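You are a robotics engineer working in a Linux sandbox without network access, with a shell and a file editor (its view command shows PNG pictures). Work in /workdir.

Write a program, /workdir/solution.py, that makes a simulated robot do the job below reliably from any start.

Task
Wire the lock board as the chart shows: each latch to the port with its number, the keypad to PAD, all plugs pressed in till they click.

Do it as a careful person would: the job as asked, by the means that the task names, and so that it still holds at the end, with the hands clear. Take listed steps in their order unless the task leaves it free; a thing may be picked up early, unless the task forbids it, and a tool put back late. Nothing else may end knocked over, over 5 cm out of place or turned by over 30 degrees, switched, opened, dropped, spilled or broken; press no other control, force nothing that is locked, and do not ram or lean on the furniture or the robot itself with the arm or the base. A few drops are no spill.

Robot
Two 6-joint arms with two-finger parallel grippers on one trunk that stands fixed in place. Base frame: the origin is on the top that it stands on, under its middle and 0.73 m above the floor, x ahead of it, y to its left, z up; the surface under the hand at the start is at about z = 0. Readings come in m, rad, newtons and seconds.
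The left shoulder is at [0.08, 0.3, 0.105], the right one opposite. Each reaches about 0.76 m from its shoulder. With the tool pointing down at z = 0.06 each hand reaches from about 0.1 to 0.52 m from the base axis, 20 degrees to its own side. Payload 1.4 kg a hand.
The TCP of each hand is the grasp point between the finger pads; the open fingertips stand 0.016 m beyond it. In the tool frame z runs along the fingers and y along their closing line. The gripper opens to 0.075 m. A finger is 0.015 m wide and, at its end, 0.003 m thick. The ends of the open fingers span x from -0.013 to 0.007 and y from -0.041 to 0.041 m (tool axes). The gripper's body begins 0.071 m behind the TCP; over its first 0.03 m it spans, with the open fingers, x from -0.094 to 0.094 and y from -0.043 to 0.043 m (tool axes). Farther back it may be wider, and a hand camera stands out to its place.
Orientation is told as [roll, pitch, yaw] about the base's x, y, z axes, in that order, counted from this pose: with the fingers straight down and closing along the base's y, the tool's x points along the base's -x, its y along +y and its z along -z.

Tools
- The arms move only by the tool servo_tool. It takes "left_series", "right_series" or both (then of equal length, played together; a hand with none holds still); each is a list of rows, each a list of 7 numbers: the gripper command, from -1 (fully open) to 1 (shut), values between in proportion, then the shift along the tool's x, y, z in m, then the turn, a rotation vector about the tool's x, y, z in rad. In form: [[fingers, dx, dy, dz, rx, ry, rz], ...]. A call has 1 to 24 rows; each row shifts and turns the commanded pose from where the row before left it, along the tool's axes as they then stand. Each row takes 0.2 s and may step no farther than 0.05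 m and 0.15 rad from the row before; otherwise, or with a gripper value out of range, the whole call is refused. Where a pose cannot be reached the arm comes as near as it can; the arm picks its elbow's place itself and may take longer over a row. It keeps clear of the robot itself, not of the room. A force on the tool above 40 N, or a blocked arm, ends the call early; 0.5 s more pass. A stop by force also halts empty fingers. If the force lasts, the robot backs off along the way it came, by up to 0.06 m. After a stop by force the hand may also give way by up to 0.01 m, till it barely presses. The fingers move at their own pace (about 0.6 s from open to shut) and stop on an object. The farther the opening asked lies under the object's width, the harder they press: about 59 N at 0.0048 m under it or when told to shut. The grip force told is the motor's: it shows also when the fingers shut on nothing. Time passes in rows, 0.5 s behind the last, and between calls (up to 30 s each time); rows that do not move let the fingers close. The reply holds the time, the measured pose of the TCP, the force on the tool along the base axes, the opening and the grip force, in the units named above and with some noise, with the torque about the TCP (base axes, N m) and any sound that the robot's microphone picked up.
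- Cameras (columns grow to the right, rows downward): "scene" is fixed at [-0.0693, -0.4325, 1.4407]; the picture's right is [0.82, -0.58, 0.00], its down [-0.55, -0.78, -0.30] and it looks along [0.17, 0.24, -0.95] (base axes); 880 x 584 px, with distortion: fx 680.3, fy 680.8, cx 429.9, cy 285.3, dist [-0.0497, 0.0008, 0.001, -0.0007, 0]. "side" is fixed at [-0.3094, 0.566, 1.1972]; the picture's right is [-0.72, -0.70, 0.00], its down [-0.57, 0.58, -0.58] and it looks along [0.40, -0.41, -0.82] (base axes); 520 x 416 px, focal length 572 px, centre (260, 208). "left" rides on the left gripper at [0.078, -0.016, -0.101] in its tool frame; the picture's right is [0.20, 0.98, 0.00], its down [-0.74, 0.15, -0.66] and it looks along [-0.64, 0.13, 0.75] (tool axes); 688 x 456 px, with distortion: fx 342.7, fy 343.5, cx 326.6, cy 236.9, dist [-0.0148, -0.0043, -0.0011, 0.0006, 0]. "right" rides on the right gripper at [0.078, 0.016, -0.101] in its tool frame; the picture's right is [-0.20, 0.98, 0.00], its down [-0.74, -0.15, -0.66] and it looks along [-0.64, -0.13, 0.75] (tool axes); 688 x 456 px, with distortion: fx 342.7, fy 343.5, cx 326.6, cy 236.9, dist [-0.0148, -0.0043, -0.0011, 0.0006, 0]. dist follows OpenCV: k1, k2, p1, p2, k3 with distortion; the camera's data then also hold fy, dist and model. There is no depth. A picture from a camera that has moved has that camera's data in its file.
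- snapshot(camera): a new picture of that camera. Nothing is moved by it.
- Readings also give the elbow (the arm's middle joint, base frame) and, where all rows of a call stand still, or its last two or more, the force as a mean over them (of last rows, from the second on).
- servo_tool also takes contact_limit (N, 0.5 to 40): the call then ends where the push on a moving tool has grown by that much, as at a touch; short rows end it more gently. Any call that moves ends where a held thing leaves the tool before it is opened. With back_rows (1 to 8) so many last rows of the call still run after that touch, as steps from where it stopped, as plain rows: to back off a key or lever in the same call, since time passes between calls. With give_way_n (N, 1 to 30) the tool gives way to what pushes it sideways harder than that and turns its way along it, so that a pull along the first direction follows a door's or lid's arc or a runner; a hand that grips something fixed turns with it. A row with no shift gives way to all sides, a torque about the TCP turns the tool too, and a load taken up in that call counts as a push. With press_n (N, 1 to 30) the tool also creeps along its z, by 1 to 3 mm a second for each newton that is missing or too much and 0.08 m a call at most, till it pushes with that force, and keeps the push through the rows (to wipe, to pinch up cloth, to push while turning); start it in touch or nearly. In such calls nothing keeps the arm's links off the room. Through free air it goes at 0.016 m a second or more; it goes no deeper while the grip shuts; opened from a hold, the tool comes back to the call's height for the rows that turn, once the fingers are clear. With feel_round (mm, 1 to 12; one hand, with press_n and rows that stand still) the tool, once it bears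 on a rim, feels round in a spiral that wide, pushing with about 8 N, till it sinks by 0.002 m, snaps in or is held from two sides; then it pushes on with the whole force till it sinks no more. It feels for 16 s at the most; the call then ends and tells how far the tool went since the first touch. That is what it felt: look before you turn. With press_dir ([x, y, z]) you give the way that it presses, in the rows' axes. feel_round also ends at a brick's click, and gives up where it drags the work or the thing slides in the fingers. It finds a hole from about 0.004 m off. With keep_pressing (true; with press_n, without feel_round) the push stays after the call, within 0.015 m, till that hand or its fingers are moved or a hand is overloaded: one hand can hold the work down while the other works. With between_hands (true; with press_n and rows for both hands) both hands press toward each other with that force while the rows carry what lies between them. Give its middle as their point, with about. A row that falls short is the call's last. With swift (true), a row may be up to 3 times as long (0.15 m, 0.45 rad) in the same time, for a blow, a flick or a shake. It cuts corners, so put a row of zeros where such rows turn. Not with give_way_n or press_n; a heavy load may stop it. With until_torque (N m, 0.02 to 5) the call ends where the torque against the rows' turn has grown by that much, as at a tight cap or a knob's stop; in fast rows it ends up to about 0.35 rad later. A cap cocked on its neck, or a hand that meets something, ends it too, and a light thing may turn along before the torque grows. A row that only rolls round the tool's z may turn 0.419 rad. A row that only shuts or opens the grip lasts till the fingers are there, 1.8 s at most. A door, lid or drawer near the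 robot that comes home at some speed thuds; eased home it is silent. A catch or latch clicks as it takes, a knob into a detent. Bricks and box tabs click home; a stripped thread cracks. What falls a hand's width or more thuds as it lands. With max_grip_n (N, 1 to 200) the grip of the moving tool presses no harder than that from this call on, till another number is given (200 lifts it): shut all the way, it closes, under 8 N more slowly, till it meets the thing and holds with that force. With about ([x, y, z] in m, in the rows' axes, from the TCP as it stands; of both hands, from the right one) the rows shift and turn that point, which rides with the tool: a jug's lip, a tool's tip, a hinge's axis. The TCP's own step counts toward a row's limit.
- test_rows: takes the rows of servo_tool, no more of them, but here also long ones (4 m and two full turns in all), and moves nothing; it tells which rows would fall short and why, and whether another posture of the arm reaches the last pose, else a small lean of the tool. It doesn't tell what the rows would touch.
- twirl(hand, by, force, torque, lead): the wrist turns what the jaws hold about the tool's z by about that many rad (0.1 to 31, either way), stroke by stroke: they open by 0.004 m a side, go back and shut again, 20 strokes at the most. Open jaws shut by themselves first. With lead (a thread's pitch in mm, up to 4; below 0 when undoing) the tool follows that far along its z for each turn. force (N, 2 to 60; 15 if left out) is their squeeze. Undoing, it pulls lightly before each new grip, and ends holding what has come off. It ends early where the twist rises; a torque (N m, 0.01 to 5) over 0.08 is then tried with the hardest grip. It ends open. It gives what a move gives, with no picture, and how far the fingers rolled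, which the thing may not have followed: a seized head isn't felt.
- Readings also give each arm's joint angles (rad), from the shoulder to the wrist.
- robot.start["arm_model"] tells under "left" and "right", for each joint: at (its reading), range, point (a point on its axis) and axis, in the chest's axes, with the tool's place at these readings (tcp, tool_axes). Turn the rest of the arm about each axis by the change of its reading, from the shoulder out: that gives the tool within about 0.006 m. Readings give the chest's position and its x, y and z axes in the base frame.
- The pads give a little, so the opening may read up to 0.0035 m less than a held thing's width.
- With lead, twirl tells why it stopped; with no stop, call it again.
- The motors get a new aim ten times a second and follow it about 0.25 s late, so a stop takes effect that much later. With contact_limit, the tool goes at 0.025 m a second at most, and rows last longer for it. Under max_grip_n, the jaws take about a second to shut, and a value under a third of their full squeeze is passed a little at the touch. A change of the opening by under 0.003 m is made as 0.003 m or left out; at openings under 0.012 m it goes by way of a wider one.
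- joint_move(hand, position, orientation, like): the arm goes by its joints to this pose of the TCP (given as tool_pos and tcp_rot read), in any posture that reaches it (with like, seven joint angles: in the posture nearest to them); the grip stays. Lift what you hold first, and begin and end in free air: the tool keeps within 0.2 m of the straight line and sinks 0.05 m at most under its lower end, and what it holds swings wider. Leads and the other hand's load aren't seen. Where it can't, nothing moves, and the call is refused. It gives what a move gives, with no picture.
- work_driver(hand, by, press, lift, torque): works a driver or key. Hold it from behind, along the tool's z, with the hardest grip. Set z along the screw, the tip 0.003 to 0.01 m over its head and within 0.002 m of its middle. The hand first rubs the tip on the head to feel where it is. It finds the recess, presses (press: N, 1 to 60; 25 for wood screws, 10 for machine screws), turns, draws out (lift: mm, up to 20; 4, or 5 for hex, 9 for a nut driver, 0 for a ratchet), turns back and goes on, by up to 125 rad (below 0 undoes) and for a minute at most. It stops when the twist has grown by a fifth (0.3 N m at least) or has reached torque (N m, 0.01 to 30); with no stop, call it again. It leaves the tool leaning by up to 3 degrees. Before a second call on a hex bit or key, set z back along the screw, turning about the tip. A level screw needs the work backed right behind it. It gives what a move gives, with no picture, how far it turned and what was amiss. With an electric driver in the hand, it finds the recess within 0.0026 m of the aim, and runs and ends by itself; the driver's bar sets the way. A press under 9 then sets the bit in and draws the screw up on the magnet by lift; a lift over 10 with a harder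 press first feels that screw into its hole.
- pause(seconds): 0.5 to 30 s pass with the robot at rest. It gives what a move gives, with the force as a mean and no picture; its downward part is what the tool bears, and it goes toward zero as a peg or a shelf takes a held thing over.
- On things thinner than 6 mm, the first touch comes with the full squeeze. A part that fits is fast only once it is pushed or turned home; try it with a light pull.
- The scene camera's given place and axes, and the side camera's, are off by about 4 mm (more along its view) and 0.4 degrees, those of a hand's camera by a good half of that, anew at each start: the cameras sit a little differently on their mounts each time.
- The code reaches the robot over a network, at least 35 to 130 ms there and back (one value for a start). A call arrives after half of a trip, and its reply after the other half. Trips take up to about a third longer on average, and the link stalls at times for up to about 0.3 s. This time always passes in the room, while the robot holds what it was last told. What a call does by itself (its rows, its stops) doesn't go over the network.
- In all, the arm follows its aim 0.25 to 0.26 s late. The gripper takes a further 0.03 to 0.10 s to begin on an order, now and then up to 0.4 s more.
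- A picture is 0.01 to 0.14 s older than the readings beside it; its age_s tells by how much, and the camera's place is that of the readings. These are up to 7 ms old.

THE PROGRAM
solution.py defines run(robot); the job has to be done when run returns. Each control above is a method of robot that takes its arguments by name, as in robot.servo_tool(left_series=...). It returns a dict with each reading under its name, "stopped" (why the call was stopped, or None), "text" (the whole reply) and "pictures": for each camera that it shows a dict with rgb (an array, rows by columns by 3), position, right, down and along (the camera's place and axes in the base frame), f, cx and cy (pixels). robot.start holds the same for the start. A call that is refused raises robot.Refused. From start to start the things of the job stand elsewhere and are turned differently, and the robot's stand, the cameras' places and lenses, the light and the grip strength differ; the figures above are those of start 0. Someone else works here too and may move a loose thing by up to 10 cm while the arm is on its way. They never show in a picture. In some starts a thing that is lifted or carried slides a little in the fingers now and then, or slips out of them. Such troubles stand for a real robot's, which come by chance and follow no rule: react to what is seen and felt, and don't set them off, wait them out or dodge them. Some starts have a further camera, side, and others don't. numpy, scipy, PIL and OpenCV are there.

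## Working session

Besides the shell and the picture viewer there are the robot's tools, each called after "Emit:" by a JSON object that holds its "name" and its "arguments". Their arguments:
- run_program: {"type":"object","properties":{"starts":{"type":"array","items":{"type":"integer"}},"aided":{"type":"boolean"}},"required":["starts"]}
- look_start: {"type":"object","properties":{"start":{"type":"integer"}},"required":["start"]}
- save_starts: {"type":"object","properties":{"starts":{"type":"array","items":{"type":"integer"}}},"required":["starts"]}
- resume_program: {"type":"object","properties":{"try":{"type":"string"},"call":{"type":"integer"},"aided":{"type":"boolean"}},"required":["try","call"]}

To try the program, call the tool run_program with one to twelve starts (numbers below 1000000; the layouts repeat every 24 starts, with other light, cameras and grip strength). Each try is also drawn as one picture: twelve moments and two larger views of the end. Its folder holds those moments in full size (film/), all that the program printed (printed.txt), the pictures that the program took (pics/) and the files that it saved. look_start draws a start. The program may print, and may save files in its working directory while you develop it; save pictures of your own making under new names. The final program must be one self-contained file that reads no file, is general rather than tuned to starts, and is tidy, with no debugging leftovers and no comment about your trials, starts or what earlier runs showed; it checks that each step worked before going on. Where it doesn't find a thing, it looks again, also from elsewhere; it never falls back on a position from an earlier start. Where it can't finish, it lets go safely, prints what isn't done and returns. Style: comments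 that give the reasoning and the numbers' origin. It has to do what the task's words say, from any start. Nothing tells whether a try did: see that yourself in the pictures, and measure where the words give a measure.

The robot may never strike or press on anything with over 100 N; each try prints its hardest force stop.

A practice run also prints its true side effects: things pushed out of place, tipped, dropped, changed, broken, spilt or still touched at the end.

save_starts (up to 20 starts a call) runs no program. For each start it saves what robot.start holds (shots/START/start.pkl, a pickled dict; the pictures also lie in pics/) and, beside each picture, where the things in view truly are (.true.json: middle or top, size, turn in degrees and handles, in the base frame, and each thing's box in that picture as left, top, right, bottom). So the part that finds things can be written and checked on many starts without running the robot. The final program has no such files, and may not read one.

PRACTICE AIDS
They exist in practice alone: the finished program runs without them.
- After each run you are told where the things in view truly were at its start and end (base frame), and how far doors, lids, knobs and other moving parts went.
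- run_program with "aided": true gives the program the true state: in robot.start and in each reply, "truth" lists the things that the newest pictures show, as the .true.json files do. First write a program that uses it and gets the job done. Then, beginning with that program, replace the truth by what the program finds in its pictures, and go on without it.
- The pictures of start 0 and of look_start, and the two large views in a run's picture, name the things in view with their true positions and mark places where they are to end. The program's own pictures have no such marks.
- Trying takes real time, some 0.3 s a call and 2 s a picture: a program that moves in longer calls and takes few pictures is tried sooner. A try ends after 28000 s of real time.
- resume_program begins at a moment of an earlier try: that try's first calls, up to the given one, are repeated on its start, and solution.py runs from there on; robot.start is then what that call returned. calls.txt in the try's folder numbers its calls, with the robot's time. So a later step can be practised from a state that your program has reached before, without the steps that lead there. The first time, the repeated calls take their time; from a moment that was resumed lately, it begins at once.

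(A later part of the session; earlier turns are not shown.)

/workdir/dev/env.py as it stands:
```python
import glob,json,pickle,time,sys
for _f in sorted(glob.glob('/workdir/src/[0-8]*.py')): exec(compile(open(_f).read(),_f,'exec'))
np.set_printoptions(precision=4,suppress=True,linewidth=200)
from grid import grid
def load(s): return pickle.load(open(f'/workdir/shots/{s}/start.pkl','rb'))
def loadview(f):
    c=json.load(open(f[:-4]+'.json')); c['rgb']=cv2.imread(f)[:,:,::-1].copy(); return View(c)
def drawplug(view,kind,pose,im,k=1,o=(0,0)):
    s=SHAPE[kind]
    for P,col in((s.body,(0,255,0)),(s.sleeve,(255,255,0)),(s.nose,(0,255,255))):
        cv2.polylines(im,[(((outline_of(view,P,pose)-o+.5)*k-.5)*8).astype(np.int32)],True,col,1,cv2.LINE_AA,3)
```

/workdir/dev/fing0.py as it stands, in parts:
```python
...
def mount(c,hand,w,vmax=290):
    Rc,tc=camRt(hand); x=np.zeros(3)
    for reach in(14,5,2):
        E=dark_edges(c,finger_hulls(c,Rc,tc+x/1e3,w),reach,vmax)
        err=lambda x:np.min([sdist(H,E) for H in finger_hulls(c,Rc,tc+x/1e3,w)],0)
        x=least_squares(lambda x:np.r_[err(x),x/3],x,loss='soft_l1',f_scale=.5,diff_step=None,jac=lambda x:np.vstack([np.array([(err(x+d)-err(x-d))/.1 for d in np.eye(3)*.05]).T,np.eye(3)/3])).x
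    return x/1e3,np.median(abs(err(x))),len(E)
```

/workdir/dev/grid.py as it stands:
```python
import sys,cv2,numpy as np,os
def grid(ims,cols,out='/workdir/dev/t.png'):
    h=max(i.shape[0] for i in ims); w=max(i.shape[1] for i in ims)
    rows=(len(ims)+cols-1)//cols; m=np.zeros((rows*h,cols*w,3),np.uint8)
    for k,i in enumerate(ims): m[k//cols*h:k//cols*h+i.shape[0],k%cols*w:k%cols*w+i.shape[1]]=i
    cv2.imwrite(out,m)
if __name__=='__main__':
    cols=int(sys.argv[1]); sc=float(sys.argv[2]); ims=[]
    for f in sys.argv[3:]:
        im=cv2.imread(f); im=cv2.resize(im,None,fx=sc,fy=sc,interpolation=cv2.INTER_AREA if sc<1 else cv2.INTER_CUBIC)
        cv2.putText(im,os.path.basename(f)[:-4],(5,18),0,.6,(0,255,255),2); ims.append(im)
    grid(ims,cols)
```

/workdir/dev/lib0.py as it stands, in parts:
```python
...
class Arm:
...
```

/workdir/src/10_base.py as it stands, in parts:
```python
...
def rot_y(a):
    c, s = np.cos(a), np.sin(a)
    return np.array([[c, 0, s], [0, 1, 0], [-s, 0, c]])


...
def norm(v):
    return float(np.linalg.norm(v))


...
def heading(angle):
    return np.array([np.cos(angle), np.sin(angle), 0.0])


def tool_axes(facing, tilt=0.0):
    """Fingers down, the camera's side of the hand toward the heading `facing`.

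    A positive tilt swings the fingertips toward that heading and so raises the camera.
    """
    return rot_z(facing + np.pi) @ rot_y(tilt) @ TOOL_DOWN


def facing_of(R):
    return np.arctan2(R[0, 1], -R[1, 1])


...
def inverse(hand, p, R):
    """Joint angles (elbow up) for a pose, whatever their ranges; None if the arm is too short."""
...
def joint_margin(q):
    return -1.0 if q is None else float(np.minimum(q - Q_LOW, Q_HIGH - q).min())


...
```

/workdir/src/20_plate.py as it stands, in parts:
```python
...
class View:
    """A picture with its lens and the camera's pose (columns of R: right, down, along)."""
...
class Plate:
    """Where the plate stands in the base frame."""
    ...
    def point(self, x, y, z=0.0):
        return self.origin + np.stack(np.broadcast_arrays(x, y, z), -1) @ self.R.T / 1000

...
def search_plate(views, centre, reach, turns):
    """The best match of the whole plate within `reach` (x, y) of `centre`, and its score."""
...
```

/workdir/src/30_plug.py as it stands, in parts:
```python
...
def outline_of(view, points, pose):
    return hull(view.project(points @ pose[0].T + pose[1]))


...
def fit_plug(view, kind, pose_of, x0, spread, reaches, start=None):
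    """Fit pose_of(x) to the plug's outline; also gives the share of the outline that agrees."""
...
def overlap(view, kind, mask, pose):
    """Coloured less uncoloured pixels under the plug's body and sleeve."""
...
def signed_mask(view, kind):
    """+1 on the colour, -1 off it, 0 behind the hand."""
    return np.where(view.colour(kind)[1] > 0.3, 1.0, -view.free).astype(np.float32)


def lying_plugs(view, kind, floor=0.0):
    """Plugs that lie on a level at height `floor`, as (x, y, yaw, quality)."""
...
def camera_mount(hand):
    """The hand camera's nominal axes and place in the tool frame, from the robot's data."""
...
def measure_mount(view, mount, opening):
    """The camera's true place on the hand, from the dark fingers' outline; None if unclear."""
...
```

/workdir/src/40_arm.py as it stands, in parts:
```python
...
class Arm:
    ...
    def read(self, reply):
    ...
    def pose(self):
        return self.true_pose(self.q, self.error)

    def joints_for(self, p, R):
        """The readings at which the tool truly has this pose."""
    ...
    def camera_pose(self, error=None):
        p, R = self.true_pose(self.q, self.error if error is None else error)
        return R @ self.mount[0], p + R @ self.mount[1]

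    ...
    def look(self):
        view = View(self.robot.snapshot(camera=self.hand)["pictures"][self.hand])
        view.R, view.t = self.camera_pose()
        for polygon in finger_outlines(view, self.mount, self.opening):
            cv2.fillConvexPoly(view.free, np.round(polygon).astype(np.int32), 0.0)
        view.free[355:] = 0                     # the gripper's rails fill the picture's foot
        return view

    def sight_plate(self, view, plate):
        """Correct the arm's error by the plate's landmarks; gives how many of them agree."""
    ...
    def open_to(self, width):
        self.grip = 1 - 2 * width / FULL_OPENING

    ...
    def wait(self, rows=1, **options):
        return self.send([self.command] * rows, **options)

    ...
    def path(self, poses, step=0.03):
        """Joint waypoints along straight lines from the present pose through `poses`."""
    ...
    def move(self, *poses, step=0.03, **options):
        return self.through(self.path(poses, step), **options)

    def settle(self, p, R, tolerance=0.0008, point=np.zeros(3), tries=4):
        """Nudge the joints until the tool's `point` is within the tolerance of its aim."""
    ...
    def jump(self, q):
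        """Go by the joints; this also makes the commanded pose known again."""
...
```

View /workdir/dev/t.png

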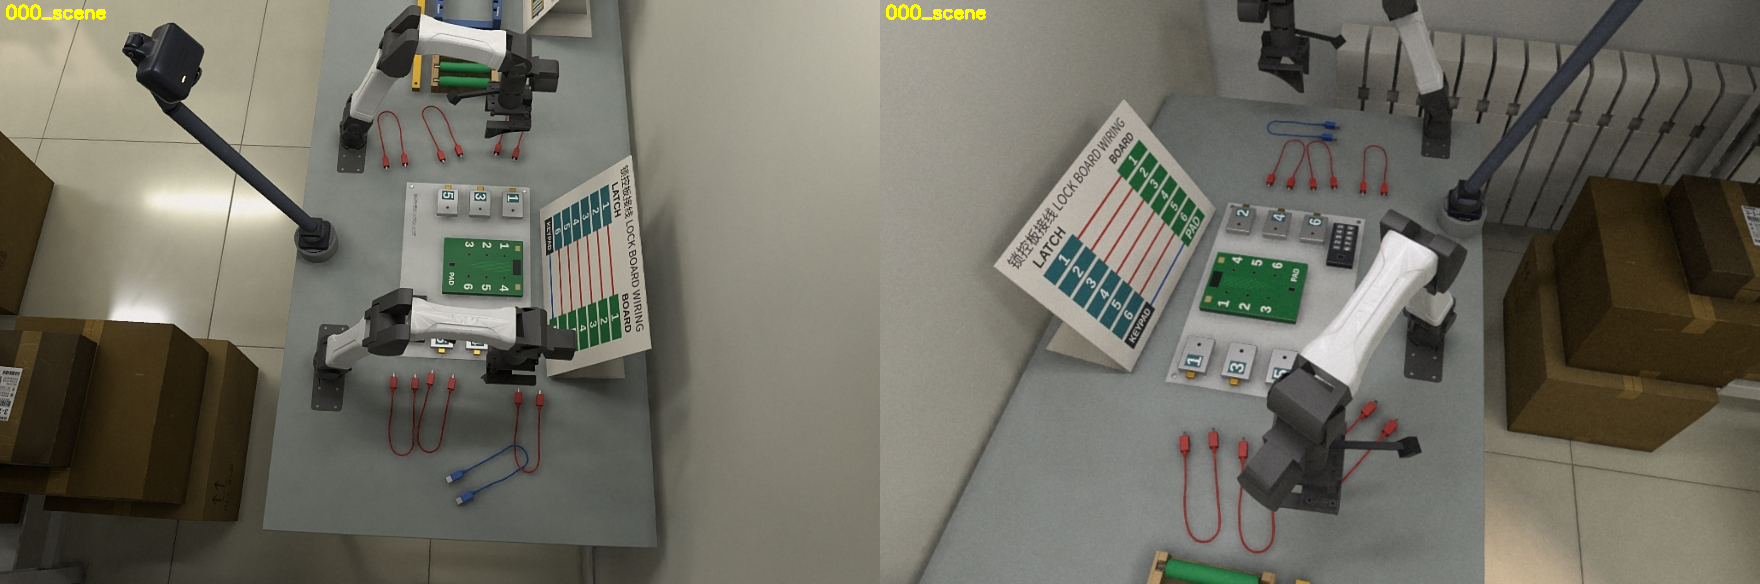

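```bash
cd /workdir; cat > dev/build.sh <<'EOF'
#!/bin/bash
# usage: build.sh extra.py ...
cd /workdir
{ for f in src/[0-8]*.py "$@"; do cat "$f"; echo; echo; done; } | cat -s > /tmp/sol_raw.py
python3 - <<'PY'
import glob,sys
PY
python3 dev/join.py "$@"
EOF
cat > dev/join.py <<'EOF'
import glob,sys
files=sorted(glob.glob('/workdir/src/[0-8]*.py'))+sys.argv[1:]
text="\n\n\n".join(open(f).read().strip("\n") for f in files)+"\n"
compile(text,'solution.py','exec')
open('/workdir/solution.py','w').write(text)
print(len(text.splitlines()),'lines')
EOF
rm dev/build.sh
python3 - <<'EOF'
import sys; sys.path.insert(0,'/workdir/dev')
from env import *
for t in json.load(open('/workdir/shots/20/pics/000_scene.true.json'))[:30] if isinstance(json.load(open('/workdir/shots/20/pics/000_scene.true.json')),list) else json.load(open('/workdir/shots/20/pics/000_scene.true.json')).items(): print(t)
s=load(20); v=View(s['pictures']['scene'])
t=time.time(); p,sc=search_plate([v],(0.4,0.1),(0.1,0.25),np.radians([-2,0,2])); print(p.origin,p.yaw,sc,time.time()-t)
EOF
```

```text
('time_s', 0.0)
('things', [{'name': 'red lead', 'centre': [0.153, 0.327, 0.003], 'corners': [[0.145, 0.251, 0.007], [0.192, 0.261, 0.007], [0.154, 0.385, 0.002], [0.123, 0.379, 0.002]], 'top_z': 0.007, 'box': [377, 110, 403, 155]}, {'name': 'red plug', 'centre': [0.149, 0.23, 0.007], 'size': [0.015, 0.014, 0.045], 'yaw': 12.0, 'tilt': 90, 'foot_top_z': [0.0, 0.014], 'box': [382, 155, 390, 171]}, {'name': 'red plug', 'centre': [0.196, 0.24, 0.007], 'size': [0.015, 0.014, 0.045], 'yaw': 12.0, 'tilt': 90, 'foot_top_z': [0.0, 0.014], 'box': [401, 152, 409, 168]}, {'name': 'red lead', 'centre': [0.23, -0.425, 0.003], 'corners': [[0.217, -0.481, 0.002], [0.248, -0.481, 0.002], [0.253, -0.352, 0.007], [0.205, -0.352, 0.007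]], 'top_z': 0.007, 'box': [388, 392, 415, 456]}, {'name': 'red plug', 'centre': [0.253, -0.331, 0.007], 'size': [0.015, 0.014, 0.045], 'yaw': -180.0, 'tilt': 90, 'foot_top_z': [0.0, 0.014], 'box': [411, 373, 419, 393]}, {'name': 'red plug', 'centre': [0.206, -0.331, 0.007], 'size': [0.015, 0.014, 0.045], 'yaw': 180.0, 'tilt': 90, 'foot_top_z': [0.0, 0.014], 'box': [390, 373, 397, 392]}, {'name': 'red lead', 'centre': [0.275, 0.352, 0.003], 'corners': [[0.281, 0.276, 0.007], [0.325, 0.294, 0.007], [0.266, 0.409, 0.002], [0.237, 0.398, 0.002]], 'top_z': 0.007, 'box': [422, 105, 456, 149]}, {'name': 'red plug', 'centre': [0.289, 0.256, 0.007], 'size': [0.015, 0.014, 0.045], 'yaw': 22.0, 'tilt': 90, 'foot_top_z': [0.0, 0.014], 'box': [437, 149, 445, 164]}, {'name': 'red plug', 'centre': [0.333, 0.275, 0.007], 'size': [0.015, 0.014, 0.045], 'yaw': 22.0, 'tilt': 90, 'foot_top_z': [0.0, 0.014], 'box': [455, 144, 463, 158]}, {'name': 'red lead', 'centre': [0.296, -0.415, 0.003], 'corners': [[0.304, -0.475, 0.002], [0.332, -0.348, 0.007], [0.285, -0.34, 0.007], [0.273, -0.469, 0.002]], 'top_z': 0.007, 'box': [417, 388, 450, 453]}, {'name': 'red plug', 'centre': [0.336, -0.327, 0.007], 'size': [0.015, 0.014, 0.045], 'yaw': 170.0, 'tilt': 90, 'foot_top_z': [0.0, 0.014], 'box': [447, 374, 456, 393]}, {'name': 'red plug', 'centre': [0.288, -0.319, 0.007], 'size': [0.015, 0.014, 0.045], 'yaw': 170.0, 'tilt': 90, 'foot_top_z': [0.0, 0.014], 'box': [426, 369, 435, 389]}, {'name': 'red lead', 'centre': [0.478, 0.37, 0.003], 'corners': [[0.484, 0.293, 0.007], [0.504, 0.421, 0.002], [0.473, 0.429, 0.002], [0.437, 0.305, 0.007]], 'top_z': 0.007, 'box': [499, 116, 524, 146]}, {'name': 'red plug', 'centre': [0.432, 0.284, 0.007], 'size': [0.015, 0.014, 0.045], 'yaw': -14.0, 'tilt': 90, 'foot_top_z':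 [0.0, 0.014], 'box': [493, 142, 502, 156]}, {'name': 'red plug', 'centre': [0.479, 0.273, 0.007], 'size': [0.015, 0.014, 0.045], 'yaw': -14.0, 'tilt': 90, 'foot_top_z': [0.0, 0.014], 'box': [512, 146, 519, 162]}, {'name': 'red lead', 'centre': [0.505, -0.447, 0.004], 'corners': [[0.521, -0.505, 0.004], [0.531, -0.376, 0.007], [0.484, -0.374, 0.007], [0.489, -0.503, 0.005]], 'top_z': 0.007, 'box': [513, 407, 540, 473]}])
[ 0.3942 -0.0469  0.02  ] 0.0 0.39029106 0.07942676544189453
```

```bash
cd /workdir; cat > dev/x_common.py <<'EOF'
import pickle, time
np.set_printoptions(precision=4, suppress=True, linewidth=200)
D = np.degrees
Rd = np.radians
_n = [0]

def keep(view, name, extra=None):
    _n[0] += 1
    pickle.dump((view, extra), open(f"v{_n[0]:02d}_{name}.pkl", "wb")) if False else None
    pickle.dump(dict(rgb=view.rgb, K=view.K, dist=view.dist, R=view.R, t=view.t, free=view.free.astype(np.uint8), extra=extra), open(f"v{_n[0]:02d}_{name}.pkl", "wb"))

def tell(arm, name):
    p, R = arm.pose
    print(f"[{name}] t={arm.reply['time_s']} p={p*1000} facing={D(facing_of(R)):.1f} z={R[:,2]} F={arm.force} open={arm.opening} grip={arm.reply[arm.hand+'_grasp_force']} stop={arm.reply['stopped']}")
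    extra = [k for k in arm.reply if not (k.startswith('left_') or k.startswith('right_') or k.startswith('chest') or k in ('time_s','stopped','text','pictures','truth') or 'joints allow' in k)]
    for k in extra: print("     EXTRA", k, arm.reply[k])

def save_state(name, **kw):
    out = {}
    for k, a in kw.items():
        if isinstance(a, Arm):
            out[k] = {f: v for f, v in a.__dict__.items() if f != 'robot'}
        else:
            out[k] = a
    pickle.dump(out, open(name + ".pkl", "wb"))

def load_arm(robot, d):
    a = Arm.__new__(Arm); a.__dict__.update(d); a.robot = robot
    return a
EOF
cat > dev/x1.py <<'EOF'
def run(robot):
    plate, sc = search_plate([View(robot.start["pictures"]["scene"])], (0.4, 0.1), (0.1, 0.25), Rd([-2, 0, 2]))
    print(plate.origin, plate.yaw, sc)
    arm = Arm(robot, "left")
    other = Arm(robot, "right")
    for k, (x, y, z, f, t) in enumerate([(-20, 90, 110, -110, 10), (-40, 0, 90, -150, 10), (-18, 150, 50, -100, 0), (0,170,70,-100,25)]):
        aim = plate.point(x, y, z), tool_axes(Rd(f), Rd(t))
        if k == 0:
            arm.jump(arm.joints_for(*aim))
        else:
            arm.move(aim)
        v = arm.look()
        m = measure_mount(v, camera_mount("left"), arm.opening)
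        print("mount", None if m is None else (m - camera_mount("left")[1]) * 1000)
        if k == 0 and m is not None:
            arm.mount = arm.mount[0], m
            v.R, v.t = arm.camera_pose()
        before = arm.pose[0]
        t0 = time.time()
        n = arm.sight_plate(v, plate)
        print("marks", n, "shift", (arm.pose[0] - before) * 1000, "err", arm.error, "cpu", time.time() - t0)
        print(" off aim", (arm.pose[0] - aim[0]) * 1000)
        keep(v, "plate")
    # touch the latch top with shut fingers
    arm.open_to(0.0)
    R = tool_axes(Rd(-100), 0)
    arm.move((plate.point(-18, 165, 30), R), max_grip_n=10)
    arm.wait(3)
    v = arm.look(); print("marks", arm.sight_plate(v, plate)); keep(v, "touch")
    tell(arm, "above latch")
    for k in range(8):
        arm.move((plate.point(-18, 165, 20 - 2 * k), R))
        tell(arm, f"down {20-2*k}")
    arm.move((plate.point(-18, 165, 40), R))
    arm.open_to(0.035)
    plug = np.array([0.479, 0.273, 0.007]); yaw = Rd(-104)
    R = tool_axes(yaw, Rd(25))
    for z in (0.06, 0.03):
        arm.move((plug + [0, 0, z], R), max_grip_n=200)
        v = arm.look(); print("marks", arm.sight_plate(v, plate)); keep(v, "plug")
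        found = lying_plugs(v, "red")
        for f in found: print("  plug", f[:2] * 1000, D(f[2]), f[3])
        tell(arm, "over plug")
    save_state("s1", arm=arm, plate=(plate.origin, plate.yaw), found=found)
EOF
python3 dev/join.py dev/x_common.py dev/x1.py
```

```text
862 lines
```

Emit:
{"name": "run_program", "arguments": {"starts": [20]}}

```text
start 20: the program crashed; ended at 2 s after 2 calls; force stops 0; side effects: none; picture: runs/007_start20/film.png
truly, at the start (base frame, m): red lead middle [0.153, 0.327, 0.003]; red plug middle [0.149, 0.23, 0.007], turned 12.0 degrees; red plug middle [0.196, 0.24, 0.007], turned 12.0 degrees; red lead middle [0.23, -0.425, 0.003]; red plug middle [0.253, -0.331, 0.007], turned -180.0 degrees; red plug middle [0.206, -0.331, 0.007], turned 180.0 degrees; red lead middle [0.275, 0.352, 0.003]; red plug middle [0.289, 0.256, 0.007], turned 22.0 degrees; red plug middle [0.333, 0.275, 0.007], turned 22.0 degrees; red lead middle [0.296, -0.415, 0.003]; red plug middle [0.336, -0.327, 0.007], turned 170.0 degrees; red plug middle [0.288, -0.319, 0.007], turned 170.0 degrees; red lead middle [0.478, 0.37, 0.003]; red plug middle [0.432, 0.284, 0.007], turned -14.0 degrees; red plug middle [0.479, 0.273, 0.007], turned -14.0 degrees; red lead middle [0.505, -0.447, 0.004]
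truly, at the end (base frame, m): red lead middle [0.153, 0.327, 0.003]; red plug middle [0.149, 0.23, 0.007], turned 12.0 degrees; red plug middle [0.196, 0.24, 0.007], turned 12.0 degrees; red lead middle [0.23, -0.425, 0.003]; red plug middle [0.253, -0.331, 0.007], turned -180.0 degrees; red plug middle [0.206, -0.331, 0.007], turned 180.0 degrees; red lead middle [0.275, 0.352, 0.003]; red plug middle [0.289, 0.256, 0.007], turned 22.0 degrees; red plug middle [0.333, 0.275, 0.007], turned 22.0 degrees; red lead middle [0.296, -0.415, 0.003]; red plug middle [0.336, -0.327, 0.007], turned 170.0 degrees; red plug middle [0.288, -0.319, 0.007], turned 170.0 degrees; red lead middle [0.478, 0.37, 0.003]; red plug middle [0.432, 0.284, 0.007], turned -14.0 degrees; red plug middle [0.479, 0.273, 0.007], turned -14.0 degrees; red lead middle [0.505, -0.447, 0.004]
[ 0.3942 -0.0469  0.02  ] 0.0 0.39029106
mount [ 0.9071  1.7317 -0.5922]
marks 9 shift [-13.6467  -1.6108  -0.272 ] err [ 0.0092 -0.0034  0.0024 -0.0067  0.0138  0.0145 -0.0005  0.     -0.0137  0.0001 -0.     -0.0001  0.     -0.     -0.     -0.0007  0.0004] cpu 0.22289466857910156
 off aim [-14.6175   0.5897   1.628 ]
Traceback (most recent call last):
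  File "solution.py", line 829, in run
    arm.move(aim)
    ~~~~~~~~^^^^^
  File "solution.py", line 761, in move
    return self.through(self.path(poses, step), **options)
           ~~~~~~~~~~~~^^^^^^^^^^^^^^^^^^^^^^^^^^^^^^^^^^^
  File "solution.py", line 735, in through
    moving = np.abs(q - last) > 0.0012
                    ~~^~~~~~
TypeError: unsupported operand type(s) for -: 'NoneType' and 'float'
```

```bash
cd /workdir; sed -i 's/(-40, 0, 90, -150, 10)/(-60, 60, 70, 170, 0)/' dev/x1.py; python3 - <<'EOF'
import sys; sys.path.insert(0,'/workdir/dev')
from env import *
plate=Plate(0.394,-0.047,0)
for x,y,z,f,t in [(-20, 90, 110, -110, 10), (-60, 60, 70, 170, 0), (-18, 150, 50, -100, 0), (0,170,70,-100,25),(-18,165,0,-100,0),(85,320,50,-104,25),(85,320,-13,-104,25)]:
    q=inverse('left',plate.point(x,y,z),tool_axes(np.radians(f),np.radians(t))); print(q,joint_margin(q))
EOF
python3 dev/join.py dev/x_common.py dev/x1.py
```

```text
[0.5093 0.4473 0.     1.2959 1.3703 1.3985 1.7335] 0.1657470590566641
[0.7483 0.6574 0.     1.0889 1.3954 1.5708 0.5738] 0.1406358650609847
[0.4433 0.3468 0.     1.6355 1.1594 1.5708 1.8396] 0.21944152215102264
[0.1916 0.3606 0.     1.6738 1.0992 1.1345 1.5897] 0.43680884770022965
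[0.4048 0.3746 0.     1.8028 0.9641 1.5708 1.8011] 0.257935190031781
[-0.1774  0.8284  0.      1.0169  1.4849  1.1749  1.1111] 0.05110269432794157
[-0.1774  0.8732  0.      1.1893  1.2677  1.1749  1.1111] 0.268295583631057
862 lines
```

Emit:
{"name": "run_program", "arguments": {"starts": [20]}}

```text
start 20: the program ran to its end; ended at 25 s after 24 calls; force stops 0; side effects: none; picture: runs/008_start20/film.png
truly, at the start (base frame, m): red lead middle [0.153, 0.327, 0.003]; red plug middle [0.149, 0.23, 0.007], turned 12.0 degrees; red plug middle [0.196, 0.24, 0.007], turned 12.0 degrees; red lead middle [0.23, -0.425, 0.003]; red plug middle [0.253, -0.331, 0.007], turned -180.0 degrees; red plug middle [0.206, -0.331, 0.007], turned 180.0 degrees; red lead middle [0.275, 0.352, 0.003]; red plug middle [0.289, 0.256, 0.007], turned 22.0 degrees; red plug middle [0.333, 0.275, 0.007], turned 22.0 degrees; red lead middle [0.296, -0.415, 0.003]; red plug middle [0.336, -0.327, 0.007], turned 170.0 degrees; red plug middle [0.288, -0.319, 0.007], turned 170.0 degrees; red lead middle [0.478, 0.37, 0.003]; red plug middle [0.432, 0.284, 0.007], turned -14.0 degrees; red plug middle [0.479, 0.273, 0.007], turned -14.0 degrees; red lead middle [0.505, -0.447, 0.004]
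truly, at the end (base frame, m): red lead middle [0.153, 0.327, 0.003]; red plug middle [0.149, 0.23, 0.007], turned 12.0 degrees; red plug middle [0.196, 0.24, 0.007], turned 12.0 degrees; red lead middle [0.23, -0.425, 0.003]; red plug middle [0.253, -0.331, 0.007], turned -180.0 degrees; red plug middle [0.206, -0.331, 0.007], turned 180.0 degrees; red lead middle [0.275, 0.352, 0.003]; red plug middle [0.289, 0.256, 0.007], turned 22.0 degrees; red plug middle [0.333, 0.275, 0.007], turned 22.0 degrees; red lead middle [0.296, -0.415, 0.003]; red plug middle [0.336, -0.327, 0.007], turned 170.0 degrees; red plug middle [0.288, -0.319, 0.007], turned 170.0 degrees; red lead middle [0.478, 0.37, 0.003]; red plug middle [0.432, 0.284, 0.007], turned -14.0 degrees; red plug middle [0.479, 0.273, 0.007], turned -14.0 degrees; red lead middle [0.505, -0.447, 0.004]
6 shift [-1.0827 -0.955  -0.0152] err [ 0.0017 -0.0012  0.001  -0.0095  0.0167  0.0074  0.0073 -0.0003 -0.0168 -0.0031 -0.     -0.0003 -0.0006  0.      0.0013  0.001  -0.0022] cpu 0.07949447631835938
 off aim [-1.1142  1.212  -1.6228]
mount [ 0.8864  1.7371 -0.5628]
marks 5 shift [-0.1984 -0.5785  0.7939] err [ 0.0034 -0.0041  0.0041 -0.0101  0.0165  0.0082  0.0115 -0.0001 -0.016  -0.0029 -0.     -0.0003 -0.0005  0.0006  0.0009  0.     -0.0034] cpu 0.07118916511535645
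 off aim [1.7774 0.7158 2.7707]
marks 6
[above latch] t=13.8 p=[373.0107 120.2801  45.5125] facing=-99.7 z=[-0.0119  0.0109 -0.9999] F=[-5.7  1.8 -0.8] open=0.0299 grip=0.0 stop=None
[down 20] t=14.8 p=[375.143  117.0295  40.109 ] facing=-100.3 z=[ 0.0009 -0.0005 -1.    ] F=[ 1.8 -0.8  2.2] open=0.015 grip=0.1 stop=None
[down 18] t=15.6 p=[375.4258 118.7394  37.5887] facing=-99.9 z=[-0.0017 -0.0031 -1.    ] F=[-3.   0.5  1.2] open=0.0 grip=0.1 stop=None
[down 16] t=16.4 p=[376.12   118.1229  35.5107] facing=-100.0 z=[ 0.0041  0.0008 -1.    ] F=[-3.9  0.5  0.4] open=0.0 grip=0.0 stop=None
[down 14] t=17.2 p=[375.3039 117.6266  34.2891] facing=-99.9 z=[ 0.0004 -0.0026 -1.    ] F=[-5.1  2.7  1.3] open=0.0 grip=0.1 stop=None
[down 12] t=18.0 p=[375.8028 118.0205  34.2965] facing=-100.1 z=[ 0.0036 -0.0011 -1.    ] F=[1.5 0.1 4.5] open=0.0 grip=0.1 stop=None
[down 10] t=18.8 p=[375.7011 117.8196  34.0963] facing=-100.1 z=[ 0.0036 -0.0011 -1.    ] F=[-1.1  1.   4.4] open=0.0 grip=0.0 stop=None
[down 8] t=19.6 p=[376.398  118.6222  33.6955] facing=-99.8 z=[ 0.0036 -0.0012 -1.    ] F=[-0.6  0.7  6.1] open=0.0 grip=0.1 stop=None
[down 6] t=20.4 p=[375.5827 117.4122  34.0848] facing=-100.4 z=[ 0.005  -0.0034 -1.    ] F=[2.4 0.3 8.2] open=0.0 grip=0.0 stop=None
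marks 0
  plug [315.2799 272.9063] -66.82905540770062 0.8055555555555556
  plug [416.949  280.5007] -103.35584171306331 0.8676470588235294
  plug [269.3235 253.7567] -66.8106585195645 0.34615384615384615
  plug [464.1193 269.209 ] -103.70662512863036 0.7868852459016393
[over plug] t=23.4 p=[484.6382 274.164   65.7444] facing=-103.6 z=[-0.0729 -0.4055 -0.9112] F=[-4.4 -0.9 -1.1] open=0.035 grip=0.1 stop=None
marks 0
  plug [316.4843 273.4247] -67.34105342469346 0.8072289156626506
  plug [418.5177 283.6493] -103.44560471828115 0.8607594936708861
  plug [464.8249 269.5289] -102.23015591370383 0.6486486486486487
[over plug] t=24.5 p=[479.6975 273.372   37.2868] facing=-103.7 z=[-0.0961 -0.4145 -0.905 ] F=[ 0.8 -0.5  1.4] open=0.035 grip=0.0 stop=None
```

```bash
cd /workdir; head -12 runs/008_start20/printed.txt; cat runs/008_start20/calls.txt | cut -c1-150; python3 dev/grid.py 3 0.9 runs/008_start20/pics/0[0-9][1-9]_left.png runs/008_start20/pics/0[1-9]0_left.png
```

```text
[ 0.3942 -0.0469  0.02  ] 0.0 0.39029106
mount [ 0.9071  1.7317 -0.5922]
marks 9 shift [-13.6467  -1.6108  -0.272 ] err [ 0.0092 -0.0034  0.0024 -0.0067  0.0138  0.0145 -0.0005  0.     -0.0137  0.0001 -0.     -0.0001  0.     -0.     -0.     -0.0007  0.0004] cpu 0.24212908744812012
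 off aim [-14.6175   0.5897   1.628 ]
mount [ 0.9057  1.7199 -0.6122]
marks 19 shift [ 0.3022 -1.0085 -1.6653] err [ 0.0059 -0.0004 -0.0003 -0.0105  0.0162  0.013   0.0085  0.0001 -0.016  -0.001  -0.      0.0003 -0.0003 -0.0005  0.0003 -0.0014  0.0017] cpu 0.1471395492553711
 off aim [ 0.4362 -1.5441 -1.6667]
mount [ 0.9411  1.7303 -0.6431]
marks 6 shift [-1.0827 -0.955  -0.0152] err [ 0.0017 -0.0012  0.001  -0.0095  0.0167  0.0074  0.0073 -0.0003 -0.0168 -0.0031 -0.     -0.0003 -0.0006  0.      0.0013  0.001  -0.0022] cpu 0.07949447631835938
 off aim [-1.1142  1.212  -1.6228]
mount [ 0.8864  1.7371 -0.5628]
marks 5 shift [-0.1984 -0.5785  0.7939] err [ 0.0034 -0.0041  0.0041 -0.0101  0.0165  0.0082  0.0115 -0.0001 -0.016  -0.0029 -0.     -0.0003 -0.0005  0.0006  0.0009  0.     -0.0034] cpu 0.07118916511535645
1 1.5 s joint_move
2 1.6 s snapshot
3 4.9 s servo_tool
4 5.0 s snapshot
5 8.8 s servo_tool
6 8.8 s snapshot
7 10.4 s servo_tool
8 10.5 s snapshot
9 12.6 s servo_tool
10 13.8 s servo_tool
11 13.9 s snapshot
12 14.8 s servo_tool
13 15.6 s servo_tool
14 16.4 s servo_tool
15 17.2 s servo_tool
16 18.0 s servo_tool
17 18.8 s servo_tool
18 19.6 s servo_tool
19 20.4 s servo_tool
20 21.3 s servo_tool
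21 23.4 s servo_tool
22 23.5 s snapshot
23 24.5 s servo_tool
24 24.6 s snapshot
```

View /workdir/dev/t.png

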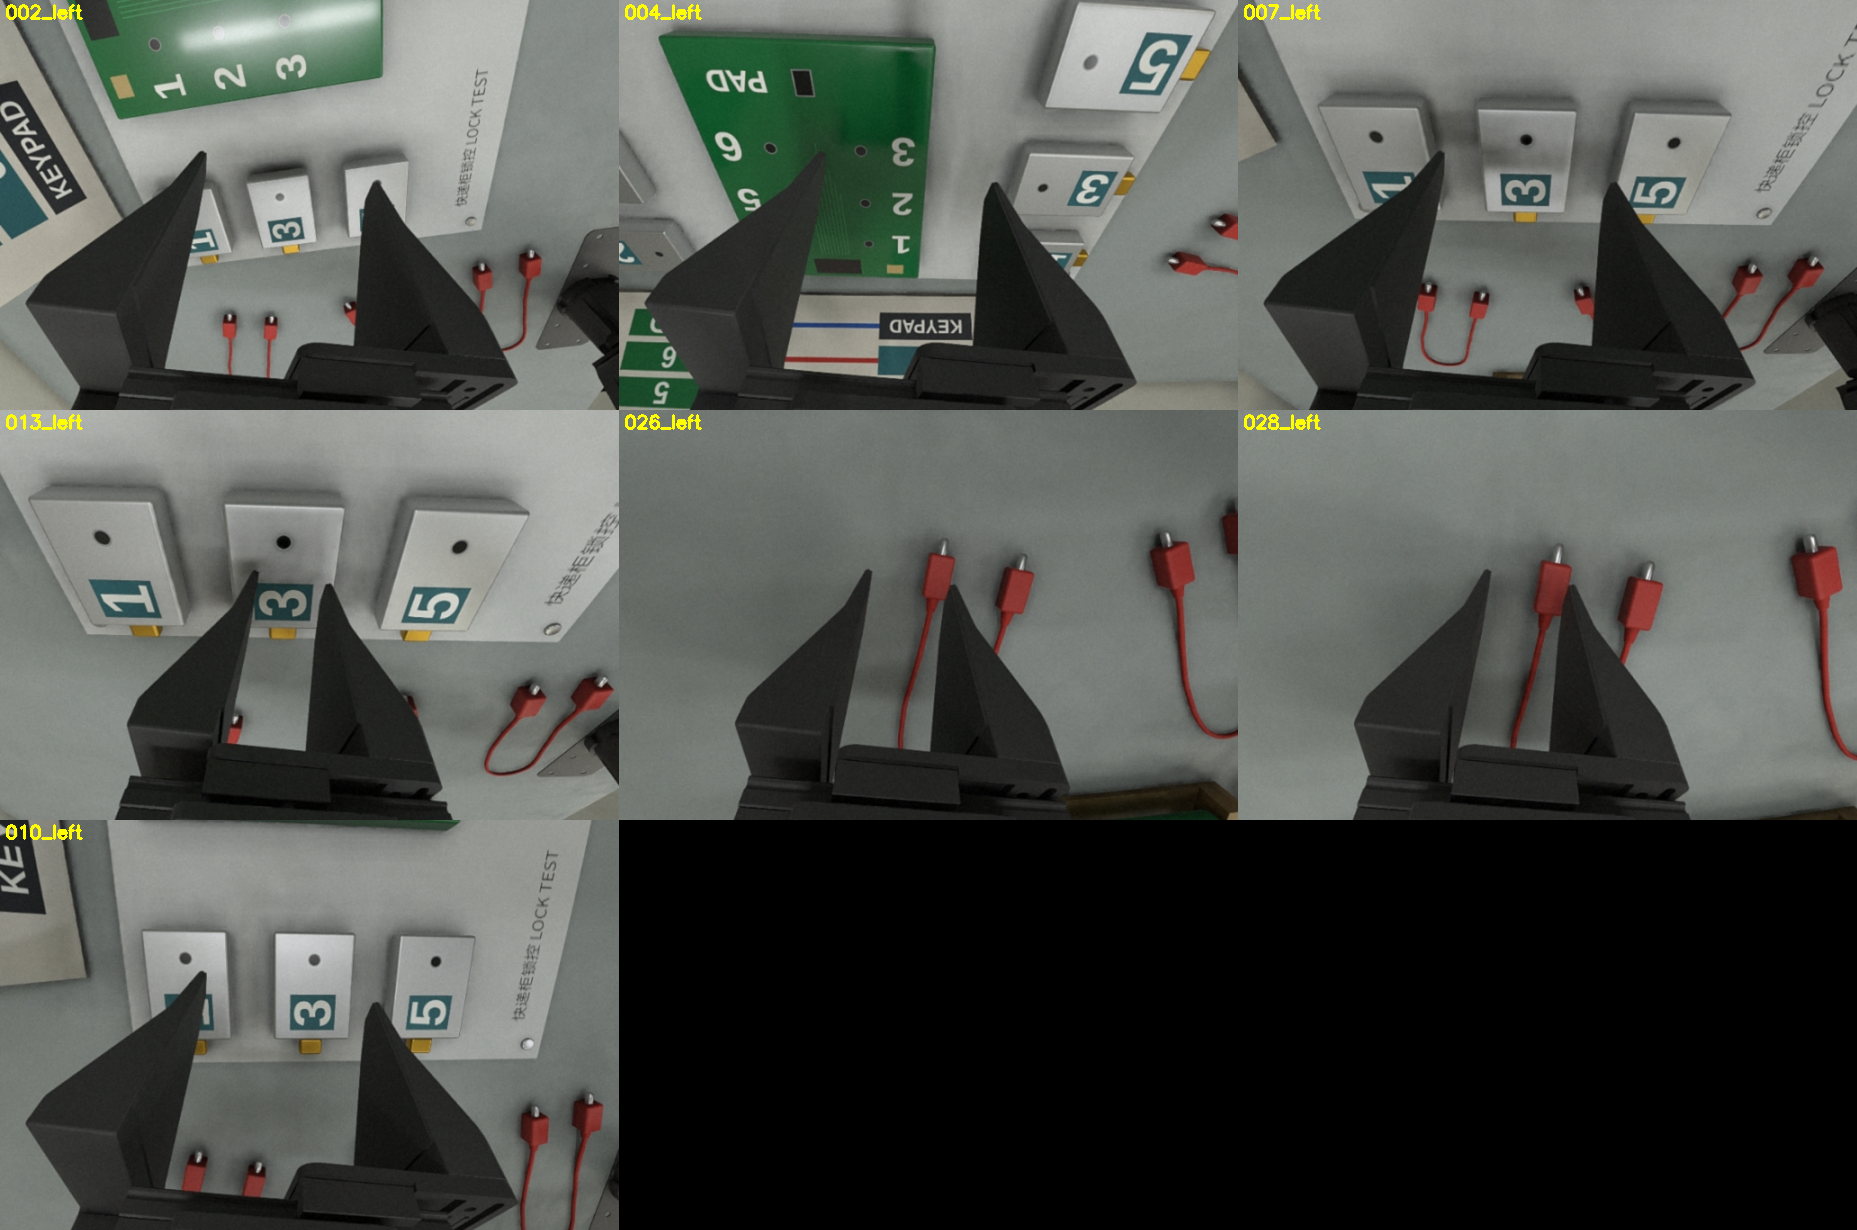

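```bash
cd /workdir; cat >> dev/x_common.py <<'EOF'

def held_pose(x):
    """x: (across x, along z, angle toward the camera) in the tool frame"""
    R = rot_y(x[2])
    return R, np.array([x[0], x[3] if len(x) > 3 else 0.0, x[1]])

def hand_view(arm, view):
    import copy
    v = copy.copy(view); v.R, v.t = arm.mount
    return v

def fit_held(arm, view, kind, guess, spread=(0.004, 0.004, 0.3, 0.001)):
    v = hand_view(arm, view)
    mask = signed_mask(v, kind)
    cands = [np.array([guess[0] + a, guess[1] + b, guess[2] + c, 0]) for a in np.arange(-0.008, 0.0081, 0.002) for b in np.arange(-0.008, 0.0081, 0.002) for c in np.arange(-0.6, 0.61, 0.15)]
    best = max(cands, key=lambda g: overlap(v, kind, mask, held_pose(g)))
    x, q = fit_plug(v, kind, held_pose, np.r_[best[:3], 0], spread, (5, 3, 2))
    im = cv2.resize(view.rgb[110:300, 240:430, ::-1], None, fx=3, fy=3, interpolation=cv2.INTER_CUBIC)
    s = SHAPE[kind]
    for P, col in ((s.body, (0, 255, 0)), (s.sleeve, (255, 255, 0)), (s.nose, (0, 255, 255))):
        cv2.polylines(im, [(((outline_of(v, P, held_pose(x)) - (240, 110) + .5) * 3 - .5) * 8).astype(np.int32)], True, col, 1, cv2.LINE_AA, 3)
    _n[0] += 1
    cv2.imwrite(f"held{_n[0]:02d}.png", im)
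    print(f"  held x={x[0]*1000:.1f} z={x[1]*1000:.1f} y={x[3]*1000:.1f} angle={D(x[2]):.1f} quality={q:.2f}")
    return x
EOF
cat > dev/x2.py <<'EOF'
def run(robot):
    st = pickle.load(open("/workdir/runs/008_start20/s1.pkl", "rb"))
    arm = load_arm(robot, st["arm"]); plate = Plate(*st["plate"][0][:2], st["plate"][1])
    x, y, yaw, _ = min(st["found"], key=lambda f: norm(f[:2] - (0.464, 0.27)))
    def grasp(x, y, yaw, up):
        R = tool_axes(yaw, Rd(25))
        tip = np.array([x, y, 0.0025 + up]) - 0.003 * heading(yaw)
        return tip - R[:, 2] * 0.0142, R
    arm.move(grasp(x, y, yaw, 0.02))
    v = arm.look(); keep(v, "plug")
    found = lying_plugs(v, "red")
    for f in found: print("  plug", f[:2] * 1000, D(f[2]), f[3])
    x, y, yaw, _ = min(found, key=lambda f: norm(f[:2] - (x, y)))
    arm.move(grasp(x, y, yaw, 0.006))
    print(arm.settle(*grasp(x, y, yaw, 0.004)))
    tell(arm, "near"); print(grasp(x, y, yaw, 0.004)[0])
    for up in (0.002, 0.0, -0.002, -0.004):
        arm.move(grasp(x, y, yaw, up)); tell(arm, f"up {up}"); print(grasp(x, y, yaw, up)[0])
    arm.move(grasp(x, y, yaw, 0.0))
    v = arm.look(); keep(v, "before")
    p, R = arm.pose
    c = R.T @ (np.array([x, y, 0.007]) - p)
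    guess = np.array([c[0], c[2], Rd(65)])
    print("expected", guess)
    fit_held(arm, v, "red", guess)
    arm.grip = 1.0
    arm.wait(1); tell(arm, "shut")
    v = arm.look(); keep(v, "shut"); g = fit_held(arm, v, "red", guess)
    arm.move(grasp(x, y, yaw, 0.05)); tell(arm, "lifted")
    v = arm.look(); keep(v, "lifted"); g = fit_held(arm, v, "red", g)
    # to the wall of latch 3
    R = tool_axes(Rd(-90), Rd(-10))
    tip = held_pose(g)[1] + held_pose(g)[0][:, 2] * SHAPE["red"].tip
    arm.move((plate.point(-18 + 18, 215, 25) - R @ tip, R))
    v = arm.look(); print("marks", arm.sight_plate(v, plate)); keep(v, "wall"); g = fit_held(arm, v, "red", g)
    tell(arm, "at wall")
    save_state("s2", arm=arm, plate=(plate.origin, plate.yaw), g=g)
EOF
python3 dev/join.py dev/x_common.py dev/x2.py
```

```text
880 lines
```

Emit:
{"name": "resume_program", "arguments": {"try": "008_start20", "call": 24}}

```text
start 20: the program ran to its end; ended at 38 s after 19 calls; force stops 0; side effects: lock plug4b is still touched; picture: runs/009_start20/film.png
truly, at the start (base frame, m): red lead middle [0.153, 0.327, 0.003]; red plug middle [0.149, 0.23, 0.007], turned 12.0 degrees; red plug middle [0.196, 0.24, 0.007], turned 12.0 degrees; red lead middle [0.23, -0.425, 0.003]; red plug middle [0.253, -0.331, 0.007], turned -180.0 degrees; red plug middle [0.206, -0.331, 0.007], turned 180.0 degrees; red lead middle [0.275, 0.352, 0.003]; red plug middle [0.289, 0.256, 0.007], turned 22.0 degrees; red plug middle [0.333, 0.275, 0.007], turned 22.0 degrees; red lead middle [0.296, -0.415, 0.003]; red plug middle [0.336, -0.327, 0.007], turned 170.0 degrees; red plug middle [0.288, -0.319, 0.007], turned 170.0 degrees; red lead middle [0.478, 0.37,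 0.003]; red plug middle [0.432, 0.284, 0.007], turned -14.0 degrees; red plug middle [0.479, 0.273, 0.007], turned -14.0 degrees; red lead middle [0.505, -0.447, 0.004]
truly, at the end (base frame, m): red lead middle [0.153, 0.327, 0.003]; red plug middle [0.149, 0.23, 0.007], turned 12.0 degrees; red plug middle [0.196, 0.24, 0.007], turned 12.0 degrees; red lead middle [0.23, -0.425, 0.003]; red plug middle [0.253, -0.331, 0.007], turned -180.0 degrees; red plug middle [0.206, -0.331, 0.007], turned 180.0 degrees; red lead middle [0.275, 0.352, 0.003]; red plug middle [0.289, 0.256, 0.007], turned 22.0 degrees; red plug middle [0.333, 0.275, 0.007], turned 22.0 degrees; red lead middle [0.296, -0.415, 0.003]; red plug middle [0.336, -0.327, 0.007], turned 170.0 degrees; red plug middle [0.288, -0.319, 0.007], turned 170.0 degrees; red lead middle [0.394, 0.276, 0.051]; red plug middle [0.377, 0.196, 0.007], turned -5.0 degrees; red plug middle [0.407, 0.178, 0.059], turned -1.0 degrees; red lead middle [0.505, -0.447, 0.004]
  plug [315.5737 273.8353] -66.8818541460207 0.8045977011494253
  plug [418.178  284.0181] -103.45849557566743 0.7325581395348837
  plug [465.0592 270.0749] -103.62040550212213 0.925
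False
[near] t=29.6 p=[468.0172 279.5761  18.6434] facing=-103.5 z=[-0.0943 -0.4111 -0.9067] F=[-3.1 -0.8 -1. ] open=0.035 grip=0.0 stop=None
[0.4672 0.2788 0.0194]
[up 0.002] t=30.5 p=[466.4965 277.5823  17.5386] facing=-103.7 z=[-0.1004 -0.4114 -0.9059] F=[6.  2.2 1.8] open=0.035 grip=0.1 stop=None
[0.4672 0.2788 0.0174]
[up 0.0] t=31.3 p=[466.8025 279.3839  17.3376] facing=-103.5 z=[-0.0987 -0.4118 -0.9059] F=[-4.8 -2.3  0.7] open=0.035 grip=0.5 stop=None
[0.4672 0.2788 0.0154]
[up -0.002] t=32.2 p=[467.4033 278.0735  17.2406] facing=-103.7 z=[-0.0964 -0.4125 -0.9059] F=[7.9 2.2 4.5] open=0.035 grip=0.0 stop=None
[0.4672 0.2788 0.0134]
[up -0.004] t=33.1 p=[466.4829 277.3718  16.9317] facing=-103.6 z=[-0.0972 -0.4169 -0.9037] F=[-3.3  0.1  4.4] open=0.035 grip=0.0 stop=None
[0.4672 0.2788 0.0114]
expected [0.0023 0.0127 1.1345]
  held x=1.7 z=17.0 y=0.4 angle=73.8 quality=0.90
[shut] t=35.1 p=[466.2691 277.4705  17.5079] facing=-103.6 z=[-0.1056 -0.4185 -0.902 ] F=[-4.5 -1.5  0.7] open=0.0139 grip=53.4 stop=None
  held x=3.4 z=13.3 y=0.4 angle=77.4 quality=0.34
[lifted] t=36.3 p=[466.1334 278.098   59.6894] facing=-103.7 z=[-0.1075 -0.4096 -0.9059] F=[ 0.8  0.4 -2.6] open=0.0139 grip=52.5 stop=None
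  held x=3.8 z=12.1 y=0.4 angle=40.4 quality=0.45
marks 4
  held x=1.4 z=16.7 y=0.6 angle=78.3 quality=0.42
[at wall] t=38.3 p=[393.3704 177.8689  73.7596] facing=-90.5 z=[-0.0001  0.1761 -0.9844] F=[ 1.   0.2 -1.6] open=0.0139 grip=52.7 stop=None
```

```bash
cd /workdir; ls runs/009_start20 runs/009_start20/pics; python3 dev/grid.py 4 0.8 runs/009_start20/held*.png
```

```text
runs/009_start20:
calls.txt
film
film.png
held03.png
held05.png
held07.png
held09.png
pics
printed.txt
s2.pkl
solution.py
v01_plug.pkl
v02_before.pkl
v04_shut.pkl
v06_lifted.pkl
v08_wall.pkl

runs/009_start20/pics:
029_left.json
029_left.png
031_left.json
031_left.png
044_left.json
044_left.png
046_left.json
046_left.png
048_left.json
048_left.png
051_left.json
051_left.png
```

View /workdir/dev/t.png

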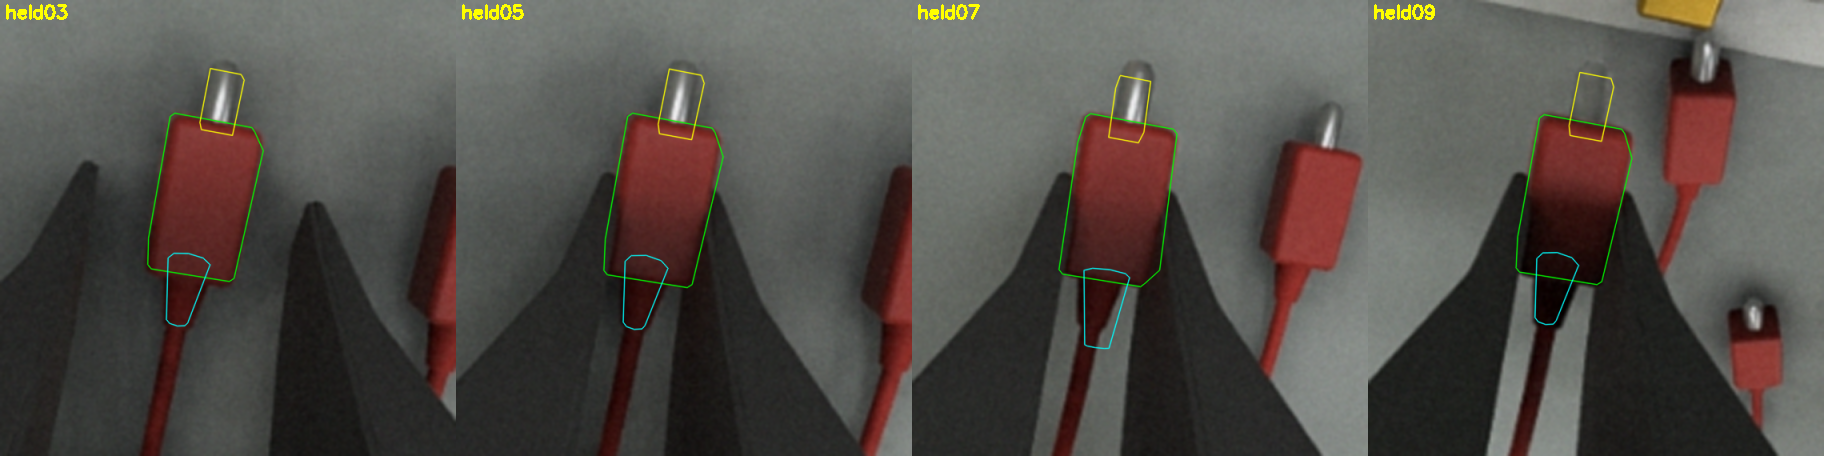

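```bash
cd /workdir; cat > dev/x3.py <<'EOF'
def run(robot):
    st = pickle.load(open("/workdir/runs/009_start20/s2.pkl", "rb"))
    arm = load_arm(robot, st["arm"]); plate = Plate(*st["plate"][0][:2], st["plate"][1])
    other = Arm(robot, "right")
    Ro = tool_axes(Rd(-110), Rd(-25))
    other.jump(inverse("right", np.array([0.33, -0.02, 0.07]), Ro))
    other.look()
    g = np.array([0.0023, 0.0127, Rd(65), 0])
    R = tool_axes(Rd(-90), Rd(-10))
    pivot = np.array([-0.001, 0, 0.0105])
    tip0 = held_pose(g)[1] + held_pose(g)[0][:, 2] * SHAPE["red"].tip
    def tool_for(angle, point):
        tip = pivot + rot_y(angle - g[2]) @ (tip0 - pivot)
        return point - R @ tip, R
    arm.move(tool_for(g[2], plate.point(0, 210, -5)))
    arm.settle(*tool_for(g[2], plate.point(0, 210, -5)), tolerance=0.0012)
    v = arm.look(); print("marks", arm.sight_plate(v, plate)); keep(v, "wall"); fit_held(arm, v, "red", g)
    other.look()
    arm.wait(3, max_grip_n=4); tell(arm, "light")
    for a in (65, 55, 45, 35, 25, 15):
        aim = tool_for(Rd(a), plate.point(0, 202 + 2, -5))
        arm.move(aim, step=0.002); tell(arm, f"a {a}"); print("   aim", aim[0] * 1000)
        v = arm.look(); print("marks", arm.sight_plate(v, plate)); keep(v, "pivot"); h = fit_held(arm, v, "red", [*(pivot + rot_y(Rd(a) - g[2]) @ (held_pose(g)[1] - pivot))[[0, 2]], Rd(a)])
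    arm.wait(2, max_grip_n=200); tell(arm, "firm")
    p, R = arm.pose
    arm.move((p + [0, 0.004, 0.02], R))
    v = arm.look(); print("marks", arm.sight_plate(v, plate)); keep(v, "pivot"); h = fit_held(arm, v, "red", h)
    other.look()
    robot.snapshot(camera="scene")
    save_state("s3", arm=arm, other=other, plate=(plate.origin, plate.yaw), g=h)
EOF
python3 dev/join.py dev/x_common.py dev/x3.py; tail -2 runs/009_start20/calls.txt
```

```text
873 lines
42 38.3 s servo_tool
43 38.4 s snapshot
```

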